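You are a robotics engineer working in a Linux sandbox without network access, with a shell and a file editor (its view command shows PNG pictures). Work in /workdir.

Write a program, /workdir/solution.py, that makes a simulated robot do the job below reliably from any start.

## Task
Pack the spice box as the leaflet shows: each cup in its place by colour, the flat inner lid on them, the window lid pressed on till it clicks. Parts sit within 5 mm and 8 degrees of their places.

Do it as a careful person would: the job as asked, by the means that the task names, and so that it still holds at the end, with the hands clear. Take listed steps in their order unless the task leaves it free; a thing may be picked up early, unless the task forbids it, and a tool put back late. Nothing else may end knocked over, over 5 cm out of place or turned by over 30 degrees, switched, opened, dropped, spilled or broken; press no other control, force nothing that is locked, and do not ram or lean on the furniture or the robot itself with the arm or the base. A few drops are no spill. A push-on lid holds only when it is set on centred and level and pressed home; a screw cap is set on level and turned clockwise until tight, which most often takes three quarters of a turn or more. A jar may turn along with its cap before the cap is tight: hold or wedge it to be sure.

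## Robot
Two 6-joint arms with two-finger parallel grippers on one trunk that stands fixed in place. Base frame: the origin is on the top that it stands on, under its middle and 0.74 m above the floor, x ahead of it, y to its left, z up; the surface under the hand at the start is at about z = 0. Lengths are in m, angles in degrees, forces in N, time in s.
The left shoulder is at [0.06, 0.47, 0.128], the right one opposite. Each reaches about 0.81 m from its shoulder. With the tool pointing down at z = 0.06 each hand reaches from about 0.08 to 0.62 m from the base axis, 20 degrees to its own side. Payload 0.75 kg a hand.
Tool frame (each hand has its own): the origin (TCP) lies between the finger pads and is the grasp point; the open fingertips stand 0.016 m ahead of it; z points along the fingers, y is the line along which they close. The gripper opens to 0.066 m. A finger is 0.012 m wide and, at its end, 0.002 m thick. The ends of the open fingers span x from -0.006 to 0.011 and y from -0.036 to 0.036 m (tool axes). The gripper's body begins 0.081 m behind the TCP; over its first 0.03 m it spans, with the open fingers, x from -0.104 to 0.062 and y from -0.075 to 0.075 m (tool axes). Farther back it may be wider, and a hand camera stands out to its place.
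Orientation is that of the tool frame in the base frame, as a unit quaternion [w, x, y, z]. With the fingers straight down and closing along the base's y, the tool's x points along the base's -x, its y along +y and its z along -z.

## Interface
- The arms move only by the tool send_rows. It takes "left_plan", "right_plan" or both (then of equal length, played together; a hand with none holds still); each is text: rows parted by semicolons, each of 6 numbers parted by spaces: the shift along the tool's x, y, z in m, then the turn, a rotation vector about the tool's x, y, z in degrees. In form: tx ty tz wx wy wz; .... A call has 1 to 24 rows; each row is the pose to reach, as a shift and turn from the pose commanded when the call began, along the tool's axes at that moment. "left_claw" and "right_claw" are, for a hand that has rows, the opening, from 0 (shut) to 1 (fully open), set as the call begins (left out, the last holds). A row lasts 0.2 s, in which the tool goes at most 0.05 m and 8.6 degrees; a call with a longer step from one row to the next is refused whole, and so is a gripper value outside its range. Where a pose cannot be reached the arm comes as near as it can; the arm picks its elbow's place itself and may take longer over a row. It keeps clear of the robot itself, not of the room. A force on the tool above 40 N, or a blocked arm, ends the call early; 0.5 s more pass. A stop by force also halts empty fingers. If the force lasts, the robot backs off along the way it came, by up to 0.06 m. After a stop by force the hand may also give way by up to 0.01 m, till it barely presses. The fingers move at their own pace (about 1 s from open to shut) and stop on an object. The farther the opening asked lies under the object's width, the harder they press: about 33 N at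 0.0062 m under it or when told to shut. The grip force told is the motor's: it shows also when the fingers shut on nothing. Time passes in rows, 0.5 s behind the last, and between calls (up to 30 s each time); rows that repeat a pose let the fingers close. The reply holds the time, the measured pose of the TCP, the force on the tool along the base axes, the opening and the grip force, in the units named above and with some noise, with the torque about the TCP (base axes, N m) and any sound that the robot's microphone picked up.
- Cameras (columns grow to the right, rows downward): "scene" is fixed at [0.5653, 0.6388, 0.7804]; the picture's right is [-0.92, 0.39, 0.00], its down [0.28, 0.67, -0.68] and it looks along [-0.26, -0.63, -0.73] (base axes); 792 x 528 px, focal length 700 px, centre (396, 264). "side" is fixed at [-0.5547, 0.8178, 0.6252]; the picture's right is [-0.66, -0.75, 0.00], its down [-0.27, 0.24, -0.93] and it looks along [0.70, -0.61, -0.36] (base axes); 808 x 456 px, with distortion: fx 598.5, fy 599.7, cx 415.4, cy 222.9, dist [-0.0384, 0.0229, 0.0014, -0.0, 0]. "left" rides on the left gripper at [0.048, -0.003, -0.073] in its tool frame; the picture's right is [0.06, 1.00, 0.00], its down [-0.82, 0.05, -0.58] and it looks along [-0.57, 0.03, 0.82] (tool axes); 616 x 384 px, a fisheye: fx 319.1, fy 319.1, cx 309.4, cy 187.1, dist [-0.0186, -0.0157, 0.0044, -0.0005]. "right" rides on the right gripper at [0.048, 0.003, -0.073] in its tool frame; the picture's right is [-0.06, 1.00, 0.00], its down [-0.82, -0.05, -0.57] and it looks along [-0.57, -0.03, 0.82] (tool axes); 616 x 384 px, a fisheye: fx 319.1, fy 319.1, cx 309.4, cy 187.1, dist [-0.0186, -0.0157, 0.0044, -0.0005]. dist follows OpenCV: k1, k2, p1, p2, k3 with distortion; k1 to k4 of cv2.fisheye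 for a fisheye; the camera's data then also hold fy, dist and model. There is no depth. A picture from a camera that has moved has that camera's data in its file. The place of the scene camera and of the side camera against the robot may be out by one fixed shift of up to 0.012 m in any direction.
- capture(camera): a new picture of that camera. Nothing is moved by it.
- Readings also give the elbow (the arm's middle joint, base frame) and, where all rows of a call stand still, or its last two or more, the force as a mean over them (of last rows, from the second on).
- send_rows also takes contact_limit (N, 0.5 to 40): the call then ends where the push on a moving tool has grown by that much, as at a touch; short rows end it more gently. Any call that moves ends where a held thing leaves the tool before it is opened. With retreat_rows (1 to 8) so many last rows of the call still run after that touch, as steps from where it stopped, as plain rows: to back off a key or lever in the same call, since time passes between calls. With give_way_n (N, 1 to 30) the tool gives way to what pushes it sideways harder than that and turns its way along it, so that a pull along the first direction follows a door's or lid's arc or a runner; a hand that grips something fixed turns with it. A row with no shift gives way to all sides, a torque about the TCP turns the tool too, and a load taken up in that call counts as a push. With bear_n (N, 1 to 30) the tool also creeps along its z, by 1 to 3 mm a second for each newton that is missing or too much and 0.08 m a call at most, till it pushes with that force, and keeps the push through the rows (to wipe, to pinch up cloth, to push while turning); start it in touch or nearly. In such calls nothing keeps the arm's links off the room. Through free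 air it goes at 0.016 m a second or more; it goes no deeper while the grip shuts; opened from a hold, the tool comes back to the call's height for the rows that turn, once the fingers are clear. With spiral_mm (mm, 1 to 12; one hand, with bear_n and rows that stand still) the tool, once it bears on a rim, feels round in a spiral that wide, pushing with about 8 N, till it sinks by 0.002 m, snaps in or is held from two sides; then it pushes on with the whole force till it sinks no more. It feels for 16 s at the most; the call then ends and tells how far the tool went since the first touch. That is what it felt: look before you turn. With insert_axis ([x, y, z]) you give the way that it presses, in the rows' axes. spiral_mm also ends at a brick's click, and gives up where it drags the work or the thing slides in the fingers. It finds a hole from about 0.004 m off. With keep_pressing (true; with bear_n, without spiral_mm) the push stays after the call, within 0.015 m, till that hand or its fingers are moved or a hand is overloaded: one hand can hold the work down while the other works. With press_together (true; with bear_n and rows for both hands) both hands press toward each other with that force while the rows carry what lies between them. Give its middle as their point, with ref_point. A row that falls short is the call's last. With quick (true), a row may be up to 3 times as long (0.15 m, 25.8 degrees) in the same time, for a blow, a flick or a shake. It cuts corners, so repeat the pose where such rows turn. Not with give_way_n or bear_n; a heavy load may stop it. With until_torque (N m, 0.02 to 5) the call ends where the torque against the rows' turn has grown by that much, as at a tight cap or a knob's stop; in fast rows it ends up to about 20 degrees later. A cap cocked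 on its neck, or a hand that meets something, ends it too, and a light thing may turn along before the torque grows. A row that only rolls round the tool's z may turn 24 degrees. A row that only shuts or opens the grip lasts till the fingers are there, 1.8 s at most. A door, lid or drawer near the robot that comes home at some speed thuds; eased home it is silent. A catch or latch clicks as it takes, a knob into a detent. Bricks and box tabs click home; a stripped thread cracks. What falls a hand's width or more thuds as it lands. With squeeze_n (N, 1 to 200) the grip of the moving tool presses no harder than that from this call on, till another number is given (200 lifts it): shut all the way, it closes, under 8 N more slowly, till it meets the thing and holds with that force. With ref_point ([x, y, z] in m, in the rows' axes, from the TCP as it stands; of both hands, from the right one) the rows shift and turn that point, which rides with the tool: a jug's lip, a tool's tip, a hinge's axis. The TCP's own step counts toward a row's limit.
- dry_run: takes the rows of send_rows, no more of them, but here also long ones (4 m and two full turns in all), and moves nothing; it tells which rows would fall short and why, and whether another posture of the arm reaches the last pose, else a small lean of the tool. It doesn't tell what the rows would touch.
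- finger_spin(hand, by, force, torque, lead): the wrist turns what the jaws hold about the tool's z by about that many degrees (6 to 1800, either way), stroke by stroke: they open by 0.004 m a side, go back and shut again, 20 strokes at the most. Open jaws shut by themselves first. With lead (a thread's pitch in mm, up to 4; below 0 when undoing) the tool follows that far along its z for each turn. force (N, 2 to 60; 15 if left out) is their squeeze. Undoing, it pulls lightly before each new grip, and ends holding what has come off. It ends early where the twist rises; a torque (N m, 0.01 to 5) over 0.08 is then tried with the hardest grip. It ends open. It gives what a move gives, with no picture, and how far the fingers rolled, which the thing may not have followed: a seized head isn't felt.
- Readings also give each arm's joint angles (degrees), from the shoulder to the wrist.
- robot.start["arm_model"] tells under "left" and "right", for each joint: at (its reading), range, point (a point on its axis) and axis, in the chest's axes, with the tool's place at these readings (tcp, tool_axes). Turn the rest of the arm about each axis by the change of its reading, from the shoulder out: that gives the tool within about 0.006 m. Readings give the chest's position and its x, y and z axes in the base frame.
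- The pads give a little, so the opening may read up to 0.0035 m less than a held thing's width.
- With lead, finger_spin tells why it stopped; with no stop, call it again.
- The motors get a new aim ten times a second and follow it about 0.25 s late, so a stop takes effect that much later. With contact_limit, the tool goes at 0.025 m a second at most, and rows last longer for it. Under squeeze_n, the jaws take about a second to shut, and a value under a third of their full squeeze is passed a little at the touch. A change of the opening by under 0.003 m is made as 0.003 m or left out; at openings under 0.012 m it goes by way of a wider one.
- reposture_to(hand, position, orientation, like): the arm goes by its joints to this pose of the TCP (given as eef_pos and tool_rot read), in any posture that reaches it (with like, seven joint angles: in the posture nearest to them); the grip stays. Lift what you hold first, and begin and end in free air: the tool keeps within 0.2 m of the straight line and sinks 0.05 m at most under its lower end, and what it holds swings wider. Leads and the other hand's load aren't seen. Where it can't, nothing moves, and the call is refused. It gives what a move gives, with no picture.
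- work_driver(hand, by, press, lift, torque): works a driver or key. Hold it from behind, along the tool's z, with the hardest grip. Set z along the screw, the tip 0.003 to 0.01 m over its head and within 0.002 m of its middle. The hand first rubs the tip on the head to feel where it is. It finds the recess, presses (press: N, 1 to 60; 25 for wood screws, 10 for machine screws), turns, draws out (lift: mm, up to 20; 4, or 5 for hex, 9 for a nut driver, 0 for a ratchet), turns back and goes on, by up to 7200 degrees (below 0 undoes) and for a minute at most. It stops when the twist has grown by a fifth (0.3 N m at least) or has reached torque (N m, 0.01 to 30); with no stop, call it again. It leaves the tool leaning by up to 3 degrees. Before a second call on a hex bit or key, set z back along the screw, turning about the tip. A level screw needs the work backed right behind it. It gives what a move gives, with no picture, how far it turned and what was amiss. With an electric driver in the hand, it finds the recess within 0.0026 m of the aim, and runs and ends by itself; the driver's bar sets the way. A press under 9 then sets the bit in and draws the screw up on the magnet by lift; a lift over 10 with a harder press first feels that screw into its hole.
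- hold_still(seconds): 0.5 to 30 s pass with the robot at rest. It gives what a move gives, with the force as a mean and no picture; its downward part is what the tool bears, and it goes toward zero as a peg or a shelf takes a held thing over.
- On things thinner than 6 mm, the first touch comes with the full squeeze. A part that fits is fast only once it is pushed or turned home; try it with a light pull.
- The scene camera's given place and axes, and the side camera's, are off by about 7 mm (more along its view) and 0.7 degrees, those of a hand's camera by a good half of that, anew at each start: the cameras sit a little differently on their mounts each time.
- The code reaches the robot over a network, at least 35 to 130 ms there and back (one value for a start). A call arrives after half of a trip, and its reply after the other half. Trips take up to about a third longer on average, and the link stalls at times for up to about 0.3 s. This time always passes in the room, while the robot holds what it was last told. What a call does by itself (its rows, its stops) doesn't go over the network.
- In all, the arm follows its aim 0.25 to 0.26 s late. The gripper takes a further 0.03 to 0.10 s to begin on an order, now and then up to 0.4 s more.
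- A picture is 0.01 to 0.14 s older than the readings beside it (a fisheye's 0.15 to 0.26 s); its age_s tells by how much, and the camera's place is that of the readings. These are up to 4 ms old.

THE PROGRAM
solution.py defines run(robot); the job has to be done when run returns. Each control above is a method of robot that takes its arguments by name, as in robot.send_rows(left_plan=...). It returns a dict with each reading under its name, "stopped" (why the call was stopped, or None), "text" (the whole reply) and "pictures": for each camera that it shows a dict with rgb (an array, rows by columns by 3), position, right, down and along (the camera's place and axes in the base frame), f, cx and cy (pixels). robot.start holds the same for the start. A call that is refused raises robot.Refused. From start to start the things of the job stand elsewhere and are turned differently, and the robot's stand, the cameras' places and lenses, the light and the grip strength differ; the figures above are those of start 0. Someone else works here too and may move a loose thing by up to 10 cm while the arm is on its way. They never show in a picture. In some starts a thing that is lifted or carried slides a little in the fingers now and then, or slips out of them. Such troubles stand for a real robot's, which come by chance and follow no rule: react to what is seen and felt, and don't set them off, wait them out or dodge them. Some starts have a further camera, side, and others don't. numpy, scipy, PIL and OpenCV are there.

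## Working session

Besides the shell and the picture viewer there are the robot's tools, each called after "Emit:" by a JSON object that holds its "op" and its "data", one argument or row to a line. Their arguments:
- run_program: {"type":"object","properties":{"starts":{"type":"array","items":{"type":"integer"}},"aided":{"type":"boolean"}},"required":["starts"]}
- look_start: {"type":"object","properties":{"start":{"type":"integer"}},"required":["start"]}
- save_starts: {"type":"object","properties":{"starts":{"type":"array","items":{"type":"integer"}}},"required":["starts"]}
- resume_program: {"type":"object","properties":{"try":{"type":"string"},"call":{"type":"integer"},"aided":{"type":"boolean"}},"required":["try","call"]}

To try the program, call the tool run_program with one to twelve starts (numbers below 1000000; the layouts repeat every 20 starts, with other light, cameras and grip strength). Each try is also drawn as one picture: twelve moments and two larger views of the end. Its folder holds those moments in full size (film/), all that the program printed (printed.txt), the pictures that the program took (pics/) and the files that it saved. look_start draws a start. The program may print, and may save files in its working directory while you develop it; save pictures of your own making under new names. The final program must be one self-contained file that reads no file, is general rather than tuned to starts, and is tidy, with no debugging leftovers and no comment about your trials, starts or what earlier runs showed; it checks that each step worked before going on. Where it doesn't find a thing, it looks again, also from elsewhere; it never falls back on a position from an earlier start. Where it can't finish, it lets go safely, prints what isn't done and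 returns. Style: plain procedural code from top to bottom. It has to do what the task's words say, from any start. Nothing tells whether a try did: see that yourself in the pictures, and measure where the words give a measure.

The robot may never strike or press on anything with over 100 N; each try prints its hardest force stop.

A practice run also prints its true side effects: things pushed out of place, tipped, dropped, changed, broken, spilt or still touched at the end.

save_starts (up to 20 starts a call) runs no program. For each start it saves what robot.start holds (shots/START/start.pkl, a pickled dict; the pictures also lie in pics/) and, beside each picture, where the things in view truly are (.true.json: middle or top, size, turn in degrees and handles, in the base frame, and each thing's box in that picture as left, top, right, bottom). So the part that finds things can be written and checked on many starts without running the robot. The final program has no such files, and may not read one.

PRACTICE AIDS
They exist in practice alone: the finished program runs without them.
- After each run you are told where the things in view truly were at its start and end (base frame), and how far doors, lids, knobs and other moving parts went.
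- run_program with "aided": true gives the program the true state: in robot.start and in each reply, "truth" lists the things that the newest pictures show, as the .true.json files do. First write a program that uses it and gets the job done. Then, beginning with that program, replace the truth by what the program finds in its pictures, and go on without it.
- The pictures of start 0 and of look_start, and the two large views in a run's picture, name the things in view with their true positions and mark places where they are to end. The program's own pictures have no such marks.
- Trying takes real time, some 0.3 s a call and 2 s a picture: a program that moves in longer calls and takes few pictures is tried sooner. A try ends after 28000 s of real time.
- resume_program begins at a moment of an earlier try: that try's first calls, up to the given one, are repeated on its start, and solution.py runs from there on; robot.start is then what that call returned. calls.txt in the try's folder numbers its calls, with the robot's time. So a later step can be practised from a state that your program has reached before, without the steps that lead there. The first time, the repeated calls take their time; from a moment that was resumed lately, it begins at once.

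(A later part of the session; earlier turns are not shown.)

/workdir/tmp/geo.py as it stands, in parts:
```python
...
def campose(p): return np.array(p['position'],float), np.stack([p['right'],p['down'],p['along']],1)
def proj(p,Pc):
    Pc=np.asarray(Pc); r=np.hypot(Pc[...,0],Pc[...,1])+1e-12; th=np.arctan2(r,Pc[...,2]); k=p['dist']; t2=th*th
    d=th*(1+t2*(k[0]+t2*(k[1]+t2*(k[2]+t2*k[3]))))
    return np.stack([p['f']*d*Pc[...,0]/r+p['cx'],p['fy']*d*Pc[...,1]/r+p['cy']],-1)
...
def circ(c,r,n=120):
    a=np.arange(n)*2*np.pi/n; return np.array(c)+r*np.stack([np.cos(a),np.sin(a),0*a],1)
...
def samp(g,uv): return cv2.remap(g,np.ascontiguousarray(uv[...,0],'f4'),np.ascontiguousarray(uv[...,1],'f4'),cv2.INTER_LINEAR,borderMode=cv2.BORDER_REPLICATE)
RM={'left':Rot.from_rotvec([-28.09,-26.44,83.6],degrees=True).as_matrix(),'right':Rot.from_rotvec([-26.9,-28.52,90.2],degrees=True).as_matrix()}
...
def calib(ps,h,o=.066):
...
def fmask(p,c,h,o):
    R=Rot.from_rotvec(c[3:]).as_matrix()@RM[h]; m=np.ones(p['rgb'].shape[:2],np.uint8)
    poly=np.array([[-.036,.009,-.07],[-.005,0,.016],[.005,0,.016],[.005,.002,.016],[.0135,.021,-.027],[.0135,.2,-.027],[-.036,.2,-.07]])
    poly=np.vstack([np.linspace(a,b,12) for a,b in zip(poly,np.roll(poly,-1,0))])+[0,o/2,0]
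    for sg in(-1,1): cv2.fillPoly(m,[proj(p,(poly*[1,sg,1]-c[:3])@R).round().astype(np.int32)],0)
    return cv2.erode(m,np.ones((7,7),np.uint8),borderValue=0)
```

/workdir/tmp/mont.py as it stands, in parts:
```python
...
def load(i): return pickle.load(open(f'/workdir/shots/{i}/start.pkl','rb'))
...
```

View /workdir/tmp/l.png

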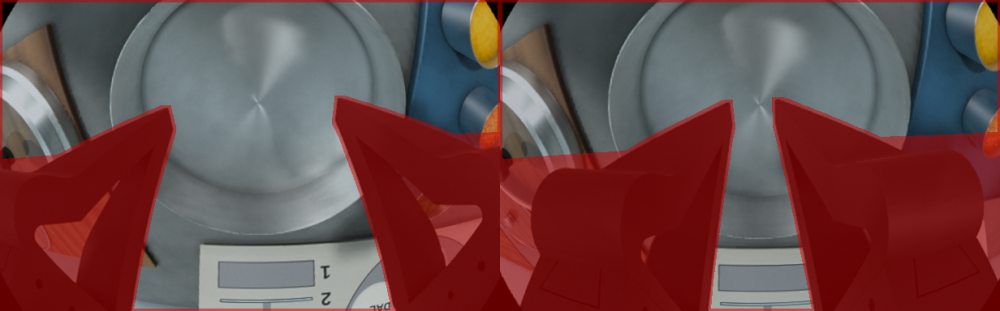

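```bash
cd /workdir
cat > tmp/ring.py <<'E'
from geo import *
def ring_map(p,R,t,free,g,xs,ys,z,r,cell):
    X,Y=np.meshgrid(xs,ys); uv=proj(p,(np.stack([X,Y,0*X+z],-1)-t)@R)
    top=cv2.GaussianBlur(samp(g,uv),(0,0),1.0); ok=samp(free.astype('f4'),uv)
    xx,yy,xy=[cv2.Sobel(top,-1,a,b,ksize=3)/4 for a,b in((2,0),(0,2),(1,1))]
    w=ok/(np.sqrt(xx*xx+yy*yy+2*xy*xy)+.15)
    k=int(r/cell+3); u,v=np.meshgrid(*[np.arange(-k,k+1.)]*2); d=np.hypot(u,v)+1e-6; K=np.exp(-(d-r/cell)**2/.5); K/=K.sum(); u/=d; v/=d
    f=lambda a,b: cv2.filter2D(a,-1,b.astype('f4'),borderType=cv2.BORDER_CONSTANT)
    return -(f((xx-yy)*w,K*(u*u-v*v))+f(xy*w,K*4*u*v))/np.maximum(f(ok,K),.6)
def ridge(p,g,free,R,t,c,r,reach,n=60):
    P=circ(c,r,n); uv=proj(p,(P-t)@R); tn=np.roll(uv,-1,0)-np.roll(uv,1,0); tn/=np.linalg.norm(tn,axis=1)[:,None]; nr=np.stack([tn[:,1],-tn[:,0]],1)
    s=np.arange(-reach-5,reach+5.01,.125); pr=np.mean([samp(g,(uv+k*tn)[:,None]+nr[:,None]*s[:,None]) for k in(-1,0,1)],0)
    re=-gaussian_filter1d(pr,10,axis=1,order=2)[:,40:-40]; k=re.argmax(1)
    ok=(samp(free.astype('f4'),uv[None])[0]>.99)&(k>0)&(k<re.shape[1]-1)
    return (P-c)[ok],(uv+nr*s[40:-40][k][:,None])[ok],nr[ok]
E
cat > tmp/an.py <<'E'
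import sys; sys.path.insert(0,'tmp')
from mont import *; from ring import *
OUT={}
for st in (21,43,8):
  L=pickle.load(open(f'runs/003_start{st}/log.pkl','rb'))
  cups=np.array([[*t['centre'][:2],.04] for t in L[0][1]['truth'] if t['name'].endswith('cup')])
  caps=[e for e in L if e[0]=='cap' and e[1]=='left']
  c=calib([e[2] for e in caps[:8]],'left')[0]; free=fmask(caps[0][2],c,'left',.066)
  obs=[];x0=[]
  for e in caps:
    p=e[2]; t,R=campose(p); R=Rot.from_matrix(R).as_matrix(); Rt=R@RM['left'].T
    t=t+Rt@(c[:3]-[.0451,-.0029,-.0729]); R=Rt@Rot.from_rotvec(c[3:]).as_matrix()@RM['left']
    g=np.sqrt(p['rgb'].astype('f4').min(2)); cell=(t[2]-.04)/319*1.5; det=[]
    for cu in cups:
        xs=cu[0]+np.arange(-.07,.07,cell); ys=cu[1]+np.arange(-.07,.07,cell); zs=.04+np.array([-.06,-.03,0,.03,.06])*t[2]
        m=np.array([ring_map(p,R,t,free,g,xs,ys,z,.0273,cell) for z in zs]); k=np.unravel_index(m.argmax(),m.shape)
        if m.max()>.35: det.append((cu,proj(p,(np.array([xs[k[2]],ys[k[1]],zs[k[0]]])-t)@R)))
    cam=lambda x,R=R,t=t:(Rot.from_rotvec(x[3:6]).as_matrix()@R,t+x[:3])
    x=least_squares(lambda x:np.r_[np.concatenate([proj(p,(a-cam(x)[1])@cam(x)[0])-b for a,b in det]),(x-(x0[-1] if x0 else 0))/np.r_[[.005]*3,[.03]*3]],x0[-1] if x0 else np.zeros(6),x_scale=1e-2,loss='cauchy',f_scale=3).x
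    x0.append(x); obs.append((p,cam))
  X=np.r_[np.ravel(x0),np.zeros(14),0]; n=len(obs)
  for reach in(6,3,2):
    M=[[ridge(p,p['rgb'].astype('f4').min(2),free,*cam(X[6*i:6*i+6]),cups[j]+np.r_[X[6*n+2*j:6*n+2*j+2],0],.0273+X[-1],reach) for j in range(7)] for i,(p,cam) in enumerate(obs)]
    r0=.0273+X[-1]
    def res(X):
        o=[]
        for i,(p,cam) in enumerate(obs):
            R,t=cam(X[6*i:6*i+6])
            P=np.vstack([M[i][j][0]*(.0273+X[-1])/r0+cups[j]+np.r_[X[6*n+2*j:6*n+2*j+2],0] for j in range(7)])
            o.append(((proj(p,(P-t)@R)-np.vstack([m[1] for m in M[i]]))*np.vstack([m[2] for m in M[i]])).sum(1))
        return np.concatenate(o+[X[6*n:-1]/.0003])
    s=least_squares(res,X,x_scale=1e-3,loss='soft_l1',f_scale=.4,max_nfev=12); X=s.x
  print(st,'res',np.median(abs(s.fun)).round(2),'r',.0273+X[-1])
  out=[]
  for i,(p,cam) in enumerate(obs):
    R,t=cam(X[6*i:6*i+6]); R0,t0=cam(np.zeros(6)); Rm=Rot.from_rotvec(c[3:]).as_matrix()@RM['left']
    tip=t-R@Rm.T@(c[:3]+[.0025,0,0]); tip0=t0-R0@Rm.T@(c[:3]+[.0025,0,0])
    out.append((caps[i][3]['left_joint angles'],tip0,R0@Rm.T,tip,R@Rm.T))
    print(i,np.round(caps[i][3]['left_joint angles']).astype(int)[[0,1,3,4,5,6]],((tip-tip0)*1000).round(1),np.degrees(X[6*i+3:6*i+6]).round(2))
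  OUT[st]=(L[0][1]['arm_model']['left'],out)
pickle.dump(OUT,open('tmp/an.pkl','wb'))
E
time python3 tmp/an.py
```

```text
21 res 0.12 r 0.027386101807095324
0 [ 60  -7 100   0  87  59] [ 4.  -4.7 -1.2] [ 1.43 -4.24 -3.04]
1 [ 42   8  83  14 103  44] [ 2.4 -2.  -5.7] [ 2.15 -3.57 -2.46]
2 [56 11 81  8 93 56] [ 2.8 -3.3 -3.7] [ 1.12 -3.85 -2.8 ]
3 [ 41  -8 105   7  90  41] [ 4.1 -0.6 -2.6] [ 2.58 -3.57 -3.16]
4 [ 49   4 106   0  70  49] [ 2.3 -3.3 -1.7] [ 2.05 -3.89 -4.26]
5 [ 39   3 104   0  74  -6] [ 2.7 -1.6 -1. ] [ 2.93 -3.48 -4.11]
6 [ 39   3 104   0  74 -51] [ 3.4 -1.5 -0.9] [ 3.1  -3.61 -4.1 ]
7 [49 15 87  0 78 94] [ 1.5 -4.8 -2. ] [ 1.97 -4.1  -3.73]
8 [ 49  15  87   0  78 139] [ 2.4 -5.1 -2.3] [ 1.94 -4.27 -4.  ]
9 [49 18 92  0 70 50] [ 0.7 -4.6 -2.4] [ 2.13 -3.99 -4.26]
10 [61 17 95  0 69 61] [ 0.6 -5.7 -3.1] [ 1.36 -4.09 -4.39]
11 [ 42  -8 127   0  61  42] [ 2.6 -1.6 -0.8] [ 2.27 -3.42 -4.84]
12 [ 49   5 107   0  68  48] [ 2.  -3.4 -1.8] [ 2.   -3.84 -4.4 ]
13 [ 49   5 107   0  68  48] [ 2.  -3.4 -1.8] [ 2.   -3.85 -4.38]
14 [ 49   6 106   0  68  49] [ 2.1 -3.3 -1.9] [ 2.   -3.85 -4.4 ]
15 [ 49   5 107   0  68  49] [ 2.2 -3.4 -1.7] [ 1.97 -3.87 -4.4 ]
16 [ 49   5 107   0  68  49] [ 1.9 -3.4 -1.8] [ 2.01 -3.87 -4.41]
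17 [ 49   6 106   0  68  49] [ 1.9 -3.3 -1.7] [ 1.98 -3.88 -4.45]
18 [ 49   5 106   0  69  49] [ 1.9 -3.6 -1.8] [ 2.   -3.88 -4.33]
19 [ 49   6 107   0  68  49] [ 2.  -3.4 -2. ] [ 1.96 -3.85 -4.5 ]
20 [ 49   6 107   0  68  49] [ 1.9 -3.5 -2.2] [ 1.95 -3.87 -4.5 ]
21 [ 49   6 107   0  68  49] [ 1.8 -3.3 -2. ] [ 1.95 -3.84 -4.46]
22 [ 49   5 107   0  68  49] [ 1.9 -3.4 -1.9] [ 2.   -3.89 -4.4 ]
23 [ 49   6 106   1  69  49] [ 1.9 -3.4 -1.8] [ 2.02 -3.87 -4.38]
24 [ 49   6 106   0  68  49] [ 1.9 -3.3 -2. ] [ 2.01 -3.87 -4.42]
43 res 0.12 r 0.02732882988081205
0 [ 60 -10 103   0  87  60] [2.9 0.6 1.5] [ 0.43 -0.85  4.13]
1 [ 42   6  87  14 102  44] [ 2.1  1.7 -0.2] [ 2.45 -0.8   4.16]
2 [56  8 86  8 92 56] [1.2 1.4 0.7] [ 1.33 -0.49  4.1 ]
3 [ 41 -11 109   7  90  40] [ 1.8  0.7 -0.3] [ 1.76 -0.6   4.03]
4 [ 49   1 109   0  70  49] [ 0.4 -0.3  0.3] [ 0.61 -0.74  3.79]
5 [ 38   0 108   0  72  -7] [ 0.6  0.4 -0.3] [ 1.21 -0.59  3.85]
6 [ 38   0 108   0  73 -52] [ 0.9  0.5 -0.3] [ 1.33 -0.62  3.85]
7 [49 12 91  0 77 94] [ 0.9 -0.6  0.1] [ 0.71 -0.86  3.92]
8 [ 49  12  91   0  77 139] [ 1.3 -1.   0. ] [ 0.84 -1.07  3.99]
9 [49 15 96  0 68 50] [-0.3 -0.9  0.2] [ 0.67 -0.89  3.75]
10 [61 15 99  0 67 61] [ 0.6 -1.2  0.4] [ 0.58 -0.98  3.73]
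11 [ 42 -11 130   0  61  42] [ 0.6 -0.4 -0.2] [ 0.81 -0.7   3.59]
12 [ 48   2 110   0  68  48] [ 0.1 -0.1 -0.2] [ 0.66 -0.83  3.73]
13 [ 49   2 110   0  68  48] [ 0.4 -0.3 -0.1] [ 0.67 -0.85  3.75]
14 [ 48   3 109   0  68  48] [ 0.6 -0.4  0.2] [ 0.69 -0.87  3.7 ]
15 [ 49   2 110   0  67  49] [ 0.4 -0.4 -0.1] [ 0.65 -0.83  3.72]
16 [ 49   2 110   0  67  49] [ 0.3 -0.2  0.2] [ 0.65 -0.85  3.72]
17 [ 49   4 110   0  68  49] [ 0.6 -0.5 -0.1] [ 0.71 -0.89  3.71]
18 [ 49   2 110   0  68  49] [ 0.5 -0.4  0.2] [ 0.64 -0.82  3.72]
19 [ 49   3 110   0  67  49] [ 0.5 -0.3 -0.1] [ 0.71 -0.89  3.68]
20 [ 49   3 110   0  67  49] [ 0.4 -0.4 -0.1] [ 0.73 -0.89  3.71]
21 [ 49   3 110   0  67  48] [ 0.6 -0.5 -0.1] [ 0.71 -0.86  3.43]
22 [ 49   2 111   0  67  49] [1.  0.2 0.1] [ 0.57 -1.3   3.76]
23 [ 49   3 110   0  67  49] [ 0.4 -0.5  0.4] [ 0.6  -0.62  3.65]
24 [ 49   3 110   0  67  49] [ 0.5 -0.3  0.1] [ 0.69 -0.86  3.71]
8 res 0.12 r 0.027367843624468313
0 [58  3 89  0 89 58] [-5.9 -4.3  4.2] [-1.87 -0.02  0.46]
1 [ 43  20  67  14 107  46] [-3.3 -3.1  4.3] [-1.71 -0.25  0.79]
2 [55 22 65  8 99 56] [-4.7 -3.4  4.9] [-2.14  0.27  0.54]
3 [42  2 94  7 92 42] [-4.2 -3.5  4.3] [-1.75 -0.43  0.66]
4 [48 14 92  0 74 48] [-5.6 -3.8  3.5] [-1.75 -0.28  0.64]
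5 [40 12 92  0 76 -5] [-4.1 -1.3  3.7] [-1.54 -0.4   0.63]
6 [ 40  12  92   0  77 -50] [-2.1 -0.6  3.6] [-1.4  -0.35  0.63]
7 [49 25 71  0 84 94] [-4.2 -5.4  3.3] [-1.88 -0.42  0.44]
8 [ 49  25  71   0  84 139] [-2.4 -6.4  3.5] [-1.59 -0.57  0.53]
9 [49 27 76  0 76 49] [-5.2 -4.   3.2] [-1.72 -0.4   0.64]
10 [59 26 81  0 74 59] [-5.6 -4.8  3.6] [-1.75  0.03  0.74]
11 [ 43   1 116   0  63  43] [-5.  -4.1  3.6] [-1.67 -0.52  0.77]
12 [48 14 94  0 72 48] [-5.5 -4.1  3.5] [-1.75 -0.32  0.67]
13 [48 14 94  0 72 48] [-5.  -4.   3.5] [-1.77 -0.33  0.67]
14 [48 16 93  0 72 48] [-5.2 -3.8  3.4] [-1.71 -0.29  0.68]
15 [49 14 94  0 72 49] [-5.5 -3.8  3.7] [-1.76 -0.32  0.67]
16 [49 14 94  0 72 48] [-5.7 -3.7  3.7] [-1.77 -0.32  0.66]
17 [49 16 93  0 72 49] [-5.2 -4.2  3.5] [-1.77 -0.31  0.68]
18 [49 14 93  0 72 49] [-5.2 -4.1  3.5] [-1.76 -0.29  0.65]
19 [48 15 94  0 72 48] [-5.4 -4.2  3.1] [-1.72 -0.34  0.69]
20 [48 15 94  0 72 49] [-5.2 -4.   3. ] [-1.74 -0.29  0.66]
21 [48 15 94  0 72 48] [-5.1 -4.   3.3] [-1.76 -0.32  0.66]
22 [49 14 94  0 71 48] [-5.4 -3.9  3.2] [-1.75 -0.34  0.65]
23 [48 15 93  0 72 48] [-5.3 -4.3  3.3] [-1.8  -0.3   0.69]
24 [48 15 93  0 72 48] [-5.3 -4.2  3.4] [-1.78 -0.3   0.68]
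real	1m14.614s
user	1m24.960s
sys	0m0.621s
```

```bash
cd /workdir
cat > tmp/kin.py <<'E'
from geo import *
J=[0,1,3,4,5,6]
def fk(m,q):
    R=np.eye(3); t=np.array([0,0,.128]); ax=[];pt=[]
    for j,a in zip(J,q):
        u=np.array(m['axis'][j]); u/=np.linalg.norm(u); p=np.array(m['point'][j]); ax.append(R@u); pt.append(R@p+t)
        Q=Rot.from_rotvec(u*np.radians(a-m['at'][j])).as_matrix(); t=t+R@(p-Q@p); R=R@Q
    return R@m['tcp']+t, R@Rot.from_matrix(np.array(m['tool_axes']).T).as_matrix(),np.array(ax),np.array(pt)
def ik(m,p,R,q):
    q=np.array(q,float)
    for _ in range(20):
        a,A,ax,pt=fk(m,q); Jm=np.r_[np.cross(ax,a-pt).T,ax.T]
        q+=np.degrees(np.linalg.solve(Jm,np.r_[p-a,Rot.from_matrix(R@A.T).as_rotvec()]))
    return q
def pose(r,h):
    q=r[h+'_tool_rot']; return np.array(r[h+'_eef_pos']), Rot.from_quat([q[1],q[2],q[3],q[0]]).as_matrix()
E
cat > tmp/a.py <<'E'
import sys; sys.path.insert(0,'tmp')
from mont import *; from kin import *
np.set_printoptions(suppress=True,linewidth=200)
O=pickle.load(open('tmp/an.pkl','rb'))
for st,(m,out) in O.items():
  for name,use in(('off',range(6)),('off+shift',range(9)),('+flex',range(12)),('+tool',range(18)),('+base',range(20))):
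    use=list(use)
    def res(y):
        x=np.zeros(20); x[use]=y; o=[]
        for q,p0,R0,p,R in out[:14]:
            q=np.array(q)[J]; a,A,ax,pt=fk(m,q); g=np.cross(ax,a-pt)[:,2]
            b,B,_,_=fk(m,q+x[:6]+g*np.r_[0,x[9:11],0,x[11],0])
            E=Rot.from_rotvec([*x[18:20],0],degrees=True).as_matrix()
            o.append(np.r_[(E@b-a+x[6:9]/1000+B@x[12:15]/1000-(p-p0))*1000,4*Rot.from_matrix(E@B@Rot.from_rotvec(x[15:18],degrees=True).as_matrix()@A.T@R0@R.T).as_rotvec(degrees=True)])
        return np.r_[np.ravel(o),y*.02]
    s=least_squares(res,np.zeros(len(use))); r=s.fun[:84].reshape(-1,6)
    print(st,name,(np.sqrt((r**2).mean(0))/[1,1,1,4,4,4]).round(2),s.x.round(1))
L=pickle.load(open('runs/003_start8/log.pkl','rb')); m=L[0][1]['arm_model']['left']
k=0
for e in L:
    if e[0] in('go','hold') and e[1]=='left':
        k+=1
        if k<12: continue
        r=e[4]; q=np.array(r['left_joint angles'])[J]; p,R=pose(r,'left'); qc=ik(m,e[2],e[3],q); qm=ik(m,p,R,q)
        print(e[0],r['time'],qc.round(1),(qm-qc).round(2),((p-e[2])*1000).round(1),r['left_ft_force'])
E
python3 tmp/a.py
```

```text
21 off [0.9  0.73 0.61 0.23 0.18 0.1 ] [ 2.3  0.2  0.1 -4.5 -1.3 -0.4]
21 off+shift [0.33 0.42 0.49 0.18 0.17 0.09] [ 1.3  0.7 -0.2 -4.5 -1.5 -1.4 -6.5 -2.8  1.4]
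21 +flex [0.34 0.44 0.5  0.19 0.16 0.09] [ 1.3  0.9 -0.2 -4.5 -1.5 -1.4 -6.8 -2.7  1.8  0.3  0.1  2.1]
21 +tool [0.16 0.38 0.44 0.12 0.14 0.1 ] [ 1.2  0.2 -0.4 -4.7 -1.4 -0.7 -6.4 -4.4 -3.1 -0.5 -0.9  2.1  0.8  0.3 -3.2  0.   0.3  0.8]
21 +base [0.25 0.27 0.36 0.12 0.11 0.08] [  1.2  -0.2  -0.   -4.3  -1.4  -0.8  -5.4  -2.2 -10.8  -0.3   0.2   4.1   0.8   0.2  -5.6   0.1   0.2   0.8   0.6   0. ]
43 off [0.76 0.62 0.52 0.15 0.16 0.09] [ 0.5  0.2 -0.2 -1.2  0.2  4.7]
43 off+shift [0.67 0.68 0.53 0.15 0.16 0.08] [ 0.5 -0.1  0.1 -1.2  0.   4.7  0.8 -1.1  0.4]
43 +flex [0.68 0.67 0.53 0.15 0.16 0.08] [ 0.5  0.   0.2 -1.2  0.   4.7  0.6 -1.   0.5  0.1  0.5  0.6]
43 +tool [0.5  0.42 0.51 0.08 0.15 0.08] [ 0.5 -0.7  0.3 -1.4  0.4  2.4  1.7 -2.2 -8.7 -1.   0.6  2.   0.7 -0.2 -6.9  0.2  0.2 -2.4]
43 +base [0.37 0.36 0.34 0.09 0.14 0.07] [ 0.4 -1.3 -0.2 -1.7  0.5  2.4 -2.1 -1.7 -8.9 -0.6 -0.3  1.5  0.7 -0.  -5.   0.2  0.1 -2.4  0.4  0.9]
8 off [1.1  1.57 1.12 0.18 0.15 0.06] [ 0.3 -1.1  1.   1.  -1.3  0.7]
8 off+shift [0.91 1.35 0.53 0.14 0.15 0.04] [-0.4  0.3 -0.1  1.  -1.7 -0.  -8.3  1.2  5.2]
8 +flex [0.92 1.33 0.52 0.15 0.14 0.04] [-0.4  0.4 -0.1  1.  -1.9 -0.1 -8.5  1.1  6.1  0.1 -0.3  4.2]
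8 +tool [0.27 0.21 0.31 0.11 0.09 0.04] [-0.4 -0.3 -0.4  0.8 -1.1 -0.  -6.3 -0.7 -5.4 -0.6 -0.4  2.8  2.9 -0.  -7.1  0.2  0.1  0. ]
8 +base [0.21 0.18 0.25 0.1  0.09 0.04] [-0.5 -0.7 -0.6  0.7 -1.1 -0.  -8.1 -0.3 -5.8 -0.5 -0.8  2.9  2.9  0.  -6.3  0.2  0.1  0.   0.3  0.5]
go 28.4 [ 42.9   0.6 116.8   0.   62.7  42.8] [-0.11  0.72 -0.79  0.35  0.4  -0.27] [ 1.7 -2.2 -0.5] [6.8, -7.1, -1.2]
go 30.1 [48.7 14.6 93.6  0.  71.8 48.6] [-0.4  -0.4   0.42  0.33 -0.2  -0.51] [0.5 2.2 0.8] [-5.5, 6.6, -0.9]
hold 31.8 [48.7 14.6 93.6  0.  71.8 48.6] [-0.38 -0.36  0.32  0.33 -0.14 -0.49] [0.6 1.9 1. ] [-5.3, 7.2, -1.1]
hold 33.4 [48.7 14.6 93.6  0.  71.8 48.6] [-0.39 -0.31  0.24  0.33 -0.1  -0.49] [0.8 1.7 1.1] [-5.5, 6.5, -1.7]
hold 35.0 [48.7 14.6 93.6  0.  71.8 48.6] [-0.38 -0.28  0.17  0.33 -0.07 -0.48] [0.9 1.5 1.2] [-4.3, 5.2, -1.2]
hold 36.5 [48.7 14.6 93.6  0.  71.8 48.6] [-0.34 -0.3   0.2   0.24 -0.16 -0.41] [1.  1.4 1.2] [-4.8, 4.9, -1.2]
hold 38.1 [48.7 14.6 93.6  0.  71.8 48.6] [-0.33 -0.27  0.13  0.24 -0.12 -0.41] [1.1 1.2 1.3] [-4.0, 5.0, 0.3]
go 39.2 [46.7 17.  90.   0.  73.  46.6] [-0.15 -0.45  0.34  0.42  0.02 -0.16] [-1.3  1.   1.7] [-6.6, 7.5, -2.0]
go 41.0 [48.7 14.6 93.6  0.  71.8 48.6] [-0.22  0.98 -0.7   0.3   0.43 -0.2 ] [ 1.6 -0.9 -3.7] [7.0, -6.8, -0.4]
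go 42.0 [50.8 12.3 97.   0.  70.8 50.7] [-0.02  1.1  -0.61  0.33  0.21 -0.13] [ 0.6 -2.2 -4.8] [6.6, -8.7, 1.2]
go 43.8 [48.7 14.6 93.6  0.  71.8 48.6] [ 0.08 -0.53  0.51  0.33 -0.17 -0.02] [-2.5  0.3  1.3] [-7.0, 7.3, -2.4]
go 44.9 [46.8 11.9 97.4  0.  70.7 46.7] [ 0.01  0.9  -0.53  0.37  0.27  0.01] [ 0.1 -2.  -3.7] [8.5, -7.8, 0.5]
go 46.4 [48.7 14.6 93.6  0.  71.8 48.6] [-0.07 -0.63  0.52  0.33 -0.07 -0.18] [-1.9  1.3  2. ] [-6.0, 7.3, -2.1]
go 47.5 [50.4 17.3 89.5  0.  73.2 50.4] [-0.08 -0.69  0.79  0.41 -0.23 -0.2 ] [-2.5  1.8  1.2] [-7.1, 8.1, -1.1]
go 49.1 [48.7 14.6 93.6  0.  71.8 48.6] [ 0.25  1.05 -0.56  0.31  0.22  0.16] [-1.  -3.2 -4.9] [7.7, -9.9, -0.3]
go 50.1 [48.7 13.5 91.2  0.  75.3 48.6] [ 0.19  1.    0.76  0.34 -0.56  0.1 ] [ -3.1  -0.3 -11.1] [-0.4, -0.7, -5.7]
go 51.9 [48.7 14.6 93.6  0.  71.8 48.6] [ 0.16 -0.1  -0.57  0.31  0.17  0.07] [-0.1 -3.2  3.6] [1.9, -2.3, 2.9]
go 53.0 [48.7 15.9 95.8  0.  68.4 48.6] [ 0.1  -0.27 -0.43  0.29 -0.13 -0.01] [ 0.7 -3.3  4.1] [1.4, -1.3, 4.6]
go 54.7 [48.7 14.6 93.6  0.  71.8 48.6] [-0.13  0.78  0.63  0.33 -0.22 -0.24] [-2.   2.  -8.8] [0.6, -1.0, -5.1]
go 56.0 [48.7 14.6 93.6  0.  71.8 58.6] [-0.17  0.77  0.04  0.34  0.29 -0.76] [-0.9  1.2 -5.8] [-1.4, 1.5, -4.1]
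go 57.2 [48.7 14.6 93.6  0.  71.8 48.6] [-0.19  0.69  0.08  0.4   0.18 -0.09] [-0.8  1.  -5.4] [-1.6, 1.3, -4.2]
go 58.4 [48.7 14.6 93.6  0.  71.8 38.6] [-0.18  0.64  0.12  0.4   0.15  0.05] [-0.9  1.  -5.2] [1.3, -1.9, -2.3]
go 59.6 [48.7 14.6 93.6  0.  71.8 48.6] [-0.11  0.68 -0.01  0.23  0.29 -0.29] [-0.8  0.9 -4.9] [-0.5, 1.0, -3.7]
go 60.6 [51.7 11.5 98.4 -6.9 65.3 54.2] [-0.14  0.98 -0.58  0.26  0.18 -0.22] [ 1.4 -1.4 -4.3] [7.0, -8.7, 0.0]
go 61.6 [48.7 14.6 93.6  0.  71.8 48.6] [ 0.02 -0.49  0.6  -0.19 -0.42 -0.15] [-0.6  1.4  0.6] [-5.4, 7.1, -1.2]
go 62.9 [45.9 18.1 88.7  5.9 78.8 44.5] [-0.02 -0.48  0.34  0.09 -0.07 -0.26] [-1.   0.8  1.9] [-6.4, 6.2, -2.0]
go 64.1 [48.7 14.6 93.6  0.  71.8 48.6] [-0.15  0.87 -0.54  0.21  0.3  -0.56] [ 1.2 -0.8 -3.7] [7.7, -7.9, 0.4]
go 65.8 [48.7 14.6 93.6  0.  71.8 48.6] [-0.14  0.85 -0.53  0.21  0.32 -0.54] [ 1.1 -0.8 -3.6] [6.7, -7.1, 0.0]
go 67.3 [48.7 14.6 93.6  0.  71.8 48.6] [-0.13  0.82 -0.5   0.21  0.32 -0.54] [ 1.  -0.7 -3.5] [6.1, -6.4, 0.1]
go 68.9 [48.7 14.6 93.6  0.  71.8 48.6] [-0.17  0.74 -0.4   0.29  0.21 -0.6 ] [ 0.9 -0.6 -3.4] [4.7, -6.5, -1.2]
go 70.5 [48.7 14.6 93.6  0.  71.8 48.6] [-0.17  0.72 -0.42  0.29  0.25 -0.6 ] [ 0.9 -0.6 -3.2] [5.2, -4.8, -0.1]
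go 72.0 [48.7 14.6 93.6  0.  71.8 48.6] [-0.16  0.71 -0.41  0.29  0.26 -0.59] [ 0.8 -0.6 -3.1] [5.5, -4.5, -1.2]
go 74.9 [ 26.6 -17.1 109.5   0.   87.6  26.5] [-0.13  0.54 -0.42  0.51 -0.11 -0.15] [ 2.  -2.3 -0.3] [6.9, -4.1, 1.9]
```

```bash
cd /workdir; cat > tmp/a.py <<'E'
import sys; sys.path.insert(0,'tmp')
from mont import *; from kin import *
np.set_printoptions(suppress=True,linewidth=200)
for f in ('003_start8','003_start21','003_start43','002_start0'):
 L=pickle.load(open(f'runs/{f}/log.pkl','rb'))
 for h in('left','right'):
  m=load(0)['arm_model'][h] if f[2]=='2' else L[0][1]['arm_model'][h]
  D=[];T=[];Q=[]
  for e in L:
    if e[0] in('go','hold') and e[1]==h:
        r=e[4]; q=np.array(r[h+'_joint angles'])[J]; p,R=pose(r,h); qc=ik(m,e[2],e[3],q); qm=ik(m,p,R,q)
        a,A,ax,pt=fk(m,q); Jm=np.r_[np.cross(ax,a-pt).T,ax.T]; D.append(qm-qc); T.append(Jm.T@np.r_[r[h+'_ft_force'],r[h+'_torque']]); Q.append(q-qm)
  D=np.array(D);T=np.array(T)
  print(f,h,'range',D.min(0).round(2),D.max(0).round(2),'corr',np.array([np.corrcoef(D[:,j],T[:,j])[0,1] for j in range(6)]).round(2),'k',np.array([np.polyfit(D[:,j],T[:,j],1)[0] for j in range(6)]).round(2),np.std(Q,0).round(2))
  if f[2]=='2':
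    for d,t in list(zip(D,T))[:(22 if h=='left' else 7)]: print('    ',d.round(2),t.round(2))
E
python3 tmp/a.py
```

```text
003_start8 left range [-0.4  -0.69 -0.79 -0.19 -0.76 -0.76] [0.26 1.1  1.04 0.51 0.68 0.16] corr [ 0.3  -0.01  0.82  0.48 -0.4   0.36] k [ 0.38 -0.01  4.29  0.45 -2.13  0.03] [0.04 0.05 0.05 0.06 0.05 0.05]
003_start8 right range [-0.68 -0.85 -0.5  -0.16 -0.64 -0.58] [0.39 1.06 0.72 1.12 0.59 0.54] corr [ 0.37 -0.2   0.44  0.75  0.    0.37] k [ 0.32 -0.23  3.45  0.35  0.02  0.03] [0.05 0.04 0.07 0.06 0.05 0.07]
003_start21 left range [-0.38 -0.89 -0.78 -0.07 -0.48 -0.6 ] [0.21 1.   0.81 0.48 0.52 0.7 ] corr [ 0.07  0.06  0.89  0.24 -0.54  0.5 ] k [ 0.11  0.08  4.37  0.16 -2.52  0.05] [0.04 0.04 0.06 0.05 0.05 0.05]
003_start21 right range [-0.22 -0.63 -0.35 -0.57 -0.8  -0.2 ] [0.49 1.18 0.85 0.77 0.12 0.62] corr [-0.15 -0.49  0.7   0.51 -0.03  0.36] k [-0.17 -0.45  5.56  0.17 -0.21  0.02] [0.03 0.04 0.04 0.05 0.08 0.05]
003_start43 left range [-0.6  -0.91 -0.76 -0.25 -0.79 -0.62] [0.41 1.11 0.9  0.31 0.39 0.53] corr [0.35 0.26 0.6  0.03 0.02 0.29] k [0.41 0.3  3.26 0.03 0.1  0.04] [0.05 0.03 0.05 0.05 0.07 0.06]
003_start43 right range [-0.46 -0.35 -1.23 -0.27 -0.66 -0.66] [0.35 1.21 1.11 0.93 0.73 0.48] corr [ 0.03 -0.35  0.58  0.55 -0.26 -0.05] k [ 0.03 -0.41  2.59  0.22 -1.31 -0.01] [0.04 0.03 0.05 0.03 0.05 0.07]
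002_start0 left range [-0.29 -0.55 -0.7  -0.21 -0.47 -0.62] [0.22 1.02 0.56 0.35 0.28 0.  ] corr [ 0.44 -0.25  0.89  0.39 -0.23  0.2 ] k [ 0.56 -0.25  6.36  0.46 -1.97  0.04] [0.04 0.05 0.06 0.04 0.06 0.07]
     [-0.03  0.49 -0.04 -0.21 -0.3  -0.  ] [-0.31 -0.16 -2.95 -0.13 -1.66 -0.01]
     [-0.09 -0.43  0.56 -0.01 -0.38 -0.27] [ 0.37  0.66  2.73 -0.34  1.2   0.06]
     [ 0.15 -0.37 -0.4   0.03  0.1  -0.03] [ 0.28 -1.42 -1.12  0.35  0.19  0.  ]
     [-0.28 -0.39  0.26  0.35  0.28 -0.62] [-0.08  0.58  3.12  0.05  2.13  0.01]
     [-0.2  -0.55 -0.36  0.22  0.16 -0.39] [-0.22 -1.49 -1.47 -0.02 -0.21  0.02]
     [-0.07 -0.32 -0.2   0.24  0.1  -0.27] [-0.1  -0.23  1.07  0.02  0.91  0.02]
     [ 0.03 -0.41  0.01  0.24 -0.01 -0.18] [-0.13 -0.28  1.15  0.03  1.04  0.03]
     [ 0.11 -0.41  0.17  0.25 -0.02 -0.09] [0.04 0.47 2.47 0.11 1.43 0.04]
     [ 0.21 -0.51  0.32  0.25 -0.07  0.  ] [0.21 0.47 2.22 0.16 1.29 0.  ]
     [ 0.2  -0.42  0.41  0.25 -0.25 -0.12] [0.28 0.48 3.   0.24 1.78 0.09]
     [ 0.15 -0.35  0.33  0.34 -0.15 -0.2 ] [0.43 0.59 3.14 0.27 1.87 0.03]
     [ 0.22 -0.41  0.34  0.25 -0.18 -0.11] [0.02 0.69 3.07 0.1  1.74 0.05]
     [ 0.21 -0.39  0.38  0.25 -0.25 -0.11] [-0.08  0.4   2.77  0.02  1.64  0.01]
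     [ 0.12 -0.24  0.16  0.25 -0.17 -0.2 ] [0.26 0.55 1.54 0.2  0.71 0.03]
     [ 0.01 -0.12 -0.06  0.25 -0.08 -0.31] [-0.07 -0.03  0.75  0.05  0.42  0.01]
     [-0.1  -0.01 -0.21  0.25 -0.03 -0.42] [-0.18 -0.47 -0.47 -0.04 -0.15 -0.02]
     [-0.19  0.09 -0.35  0.25  0.   -0.51] [-0.01 -0.52 -1.87  0.01 -1.06 -0.02]
     [-0.2   0.25 -0.42  0.26  0.07 -0.4 ] [ 0.06 -0.96 -2.44  0.14 -1.16  0.03]
     [-0.29  0.35 -0.56  0.26  0.12 -0.5 ] [ 0.17 -0.41 -2.15  0.13 -1.21  0.01]
     [-0.13  0.51 -0.45  0.27  0.17 -0.34] [ 0.07 -0.96 -2.81  0.08 -1.43 -0.02]
     [-0.22  0.61 -0.54  0.28  0.16 -0.43] [-0.44 -0.17 -2.57 -0.1  -1.61  0.03]
     [-0.23  0.62 -0.24  0.19 -0.06 -0.42] [-0.22 -0.24 -2.94 -0.   -1.84  0.03]
002_start0 right range [-0.2  -0.34 -0.75 -0.14 -0.26 -0.39] [0.16 0.88 0.56 0.63 0.62 0.19] corr [ 0.25  0.12  0.74 -0.3   0.41  0.42] k [ 0.51  0.35  3.45 -0.15  2.07  0.06] [0.03 0.05 0.08 0.04 0.07 0.04]
     [-0.1  -0.34  0.55 -0.04  0.3  -0.33] [0.24 0.87 3.3  0.25 2.42 0.02]
     [ 0.16 -0.27 -0.66 -0.11  0.45  0.19] [ 0.41 -1.63 -1.58  0.21 -0.3   0.03]
     [ 0.04 -0.13 -0.75 -0.07  0.56 -0.05] [-0.02 -1.1  -0.73 -0.02  0.06 -0.04]
     [ 0.07 -0.09 -0.75 -0.14  0.62 -0.01] [ 0.02 -0.55  0.09 -0.04  0.28  0.  ]
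     [ 0.04 -0.09 -0.3  -0.07  0.08 -0.17] [-0.23 -1.58 -2.24 -0.17 -0.87  0.01]
     [ 0.04  0.01 -0.36 -0.06  0.44 -0.17] [-0.12  0.77  2.81 -0.11  1.68 -0.01]
     [-0.05  0.88 -0.48  0.22 -0.26 -0.23] [ 0.14 -0.03 -2.89 -0.01 -2.12 -0.  ]
```

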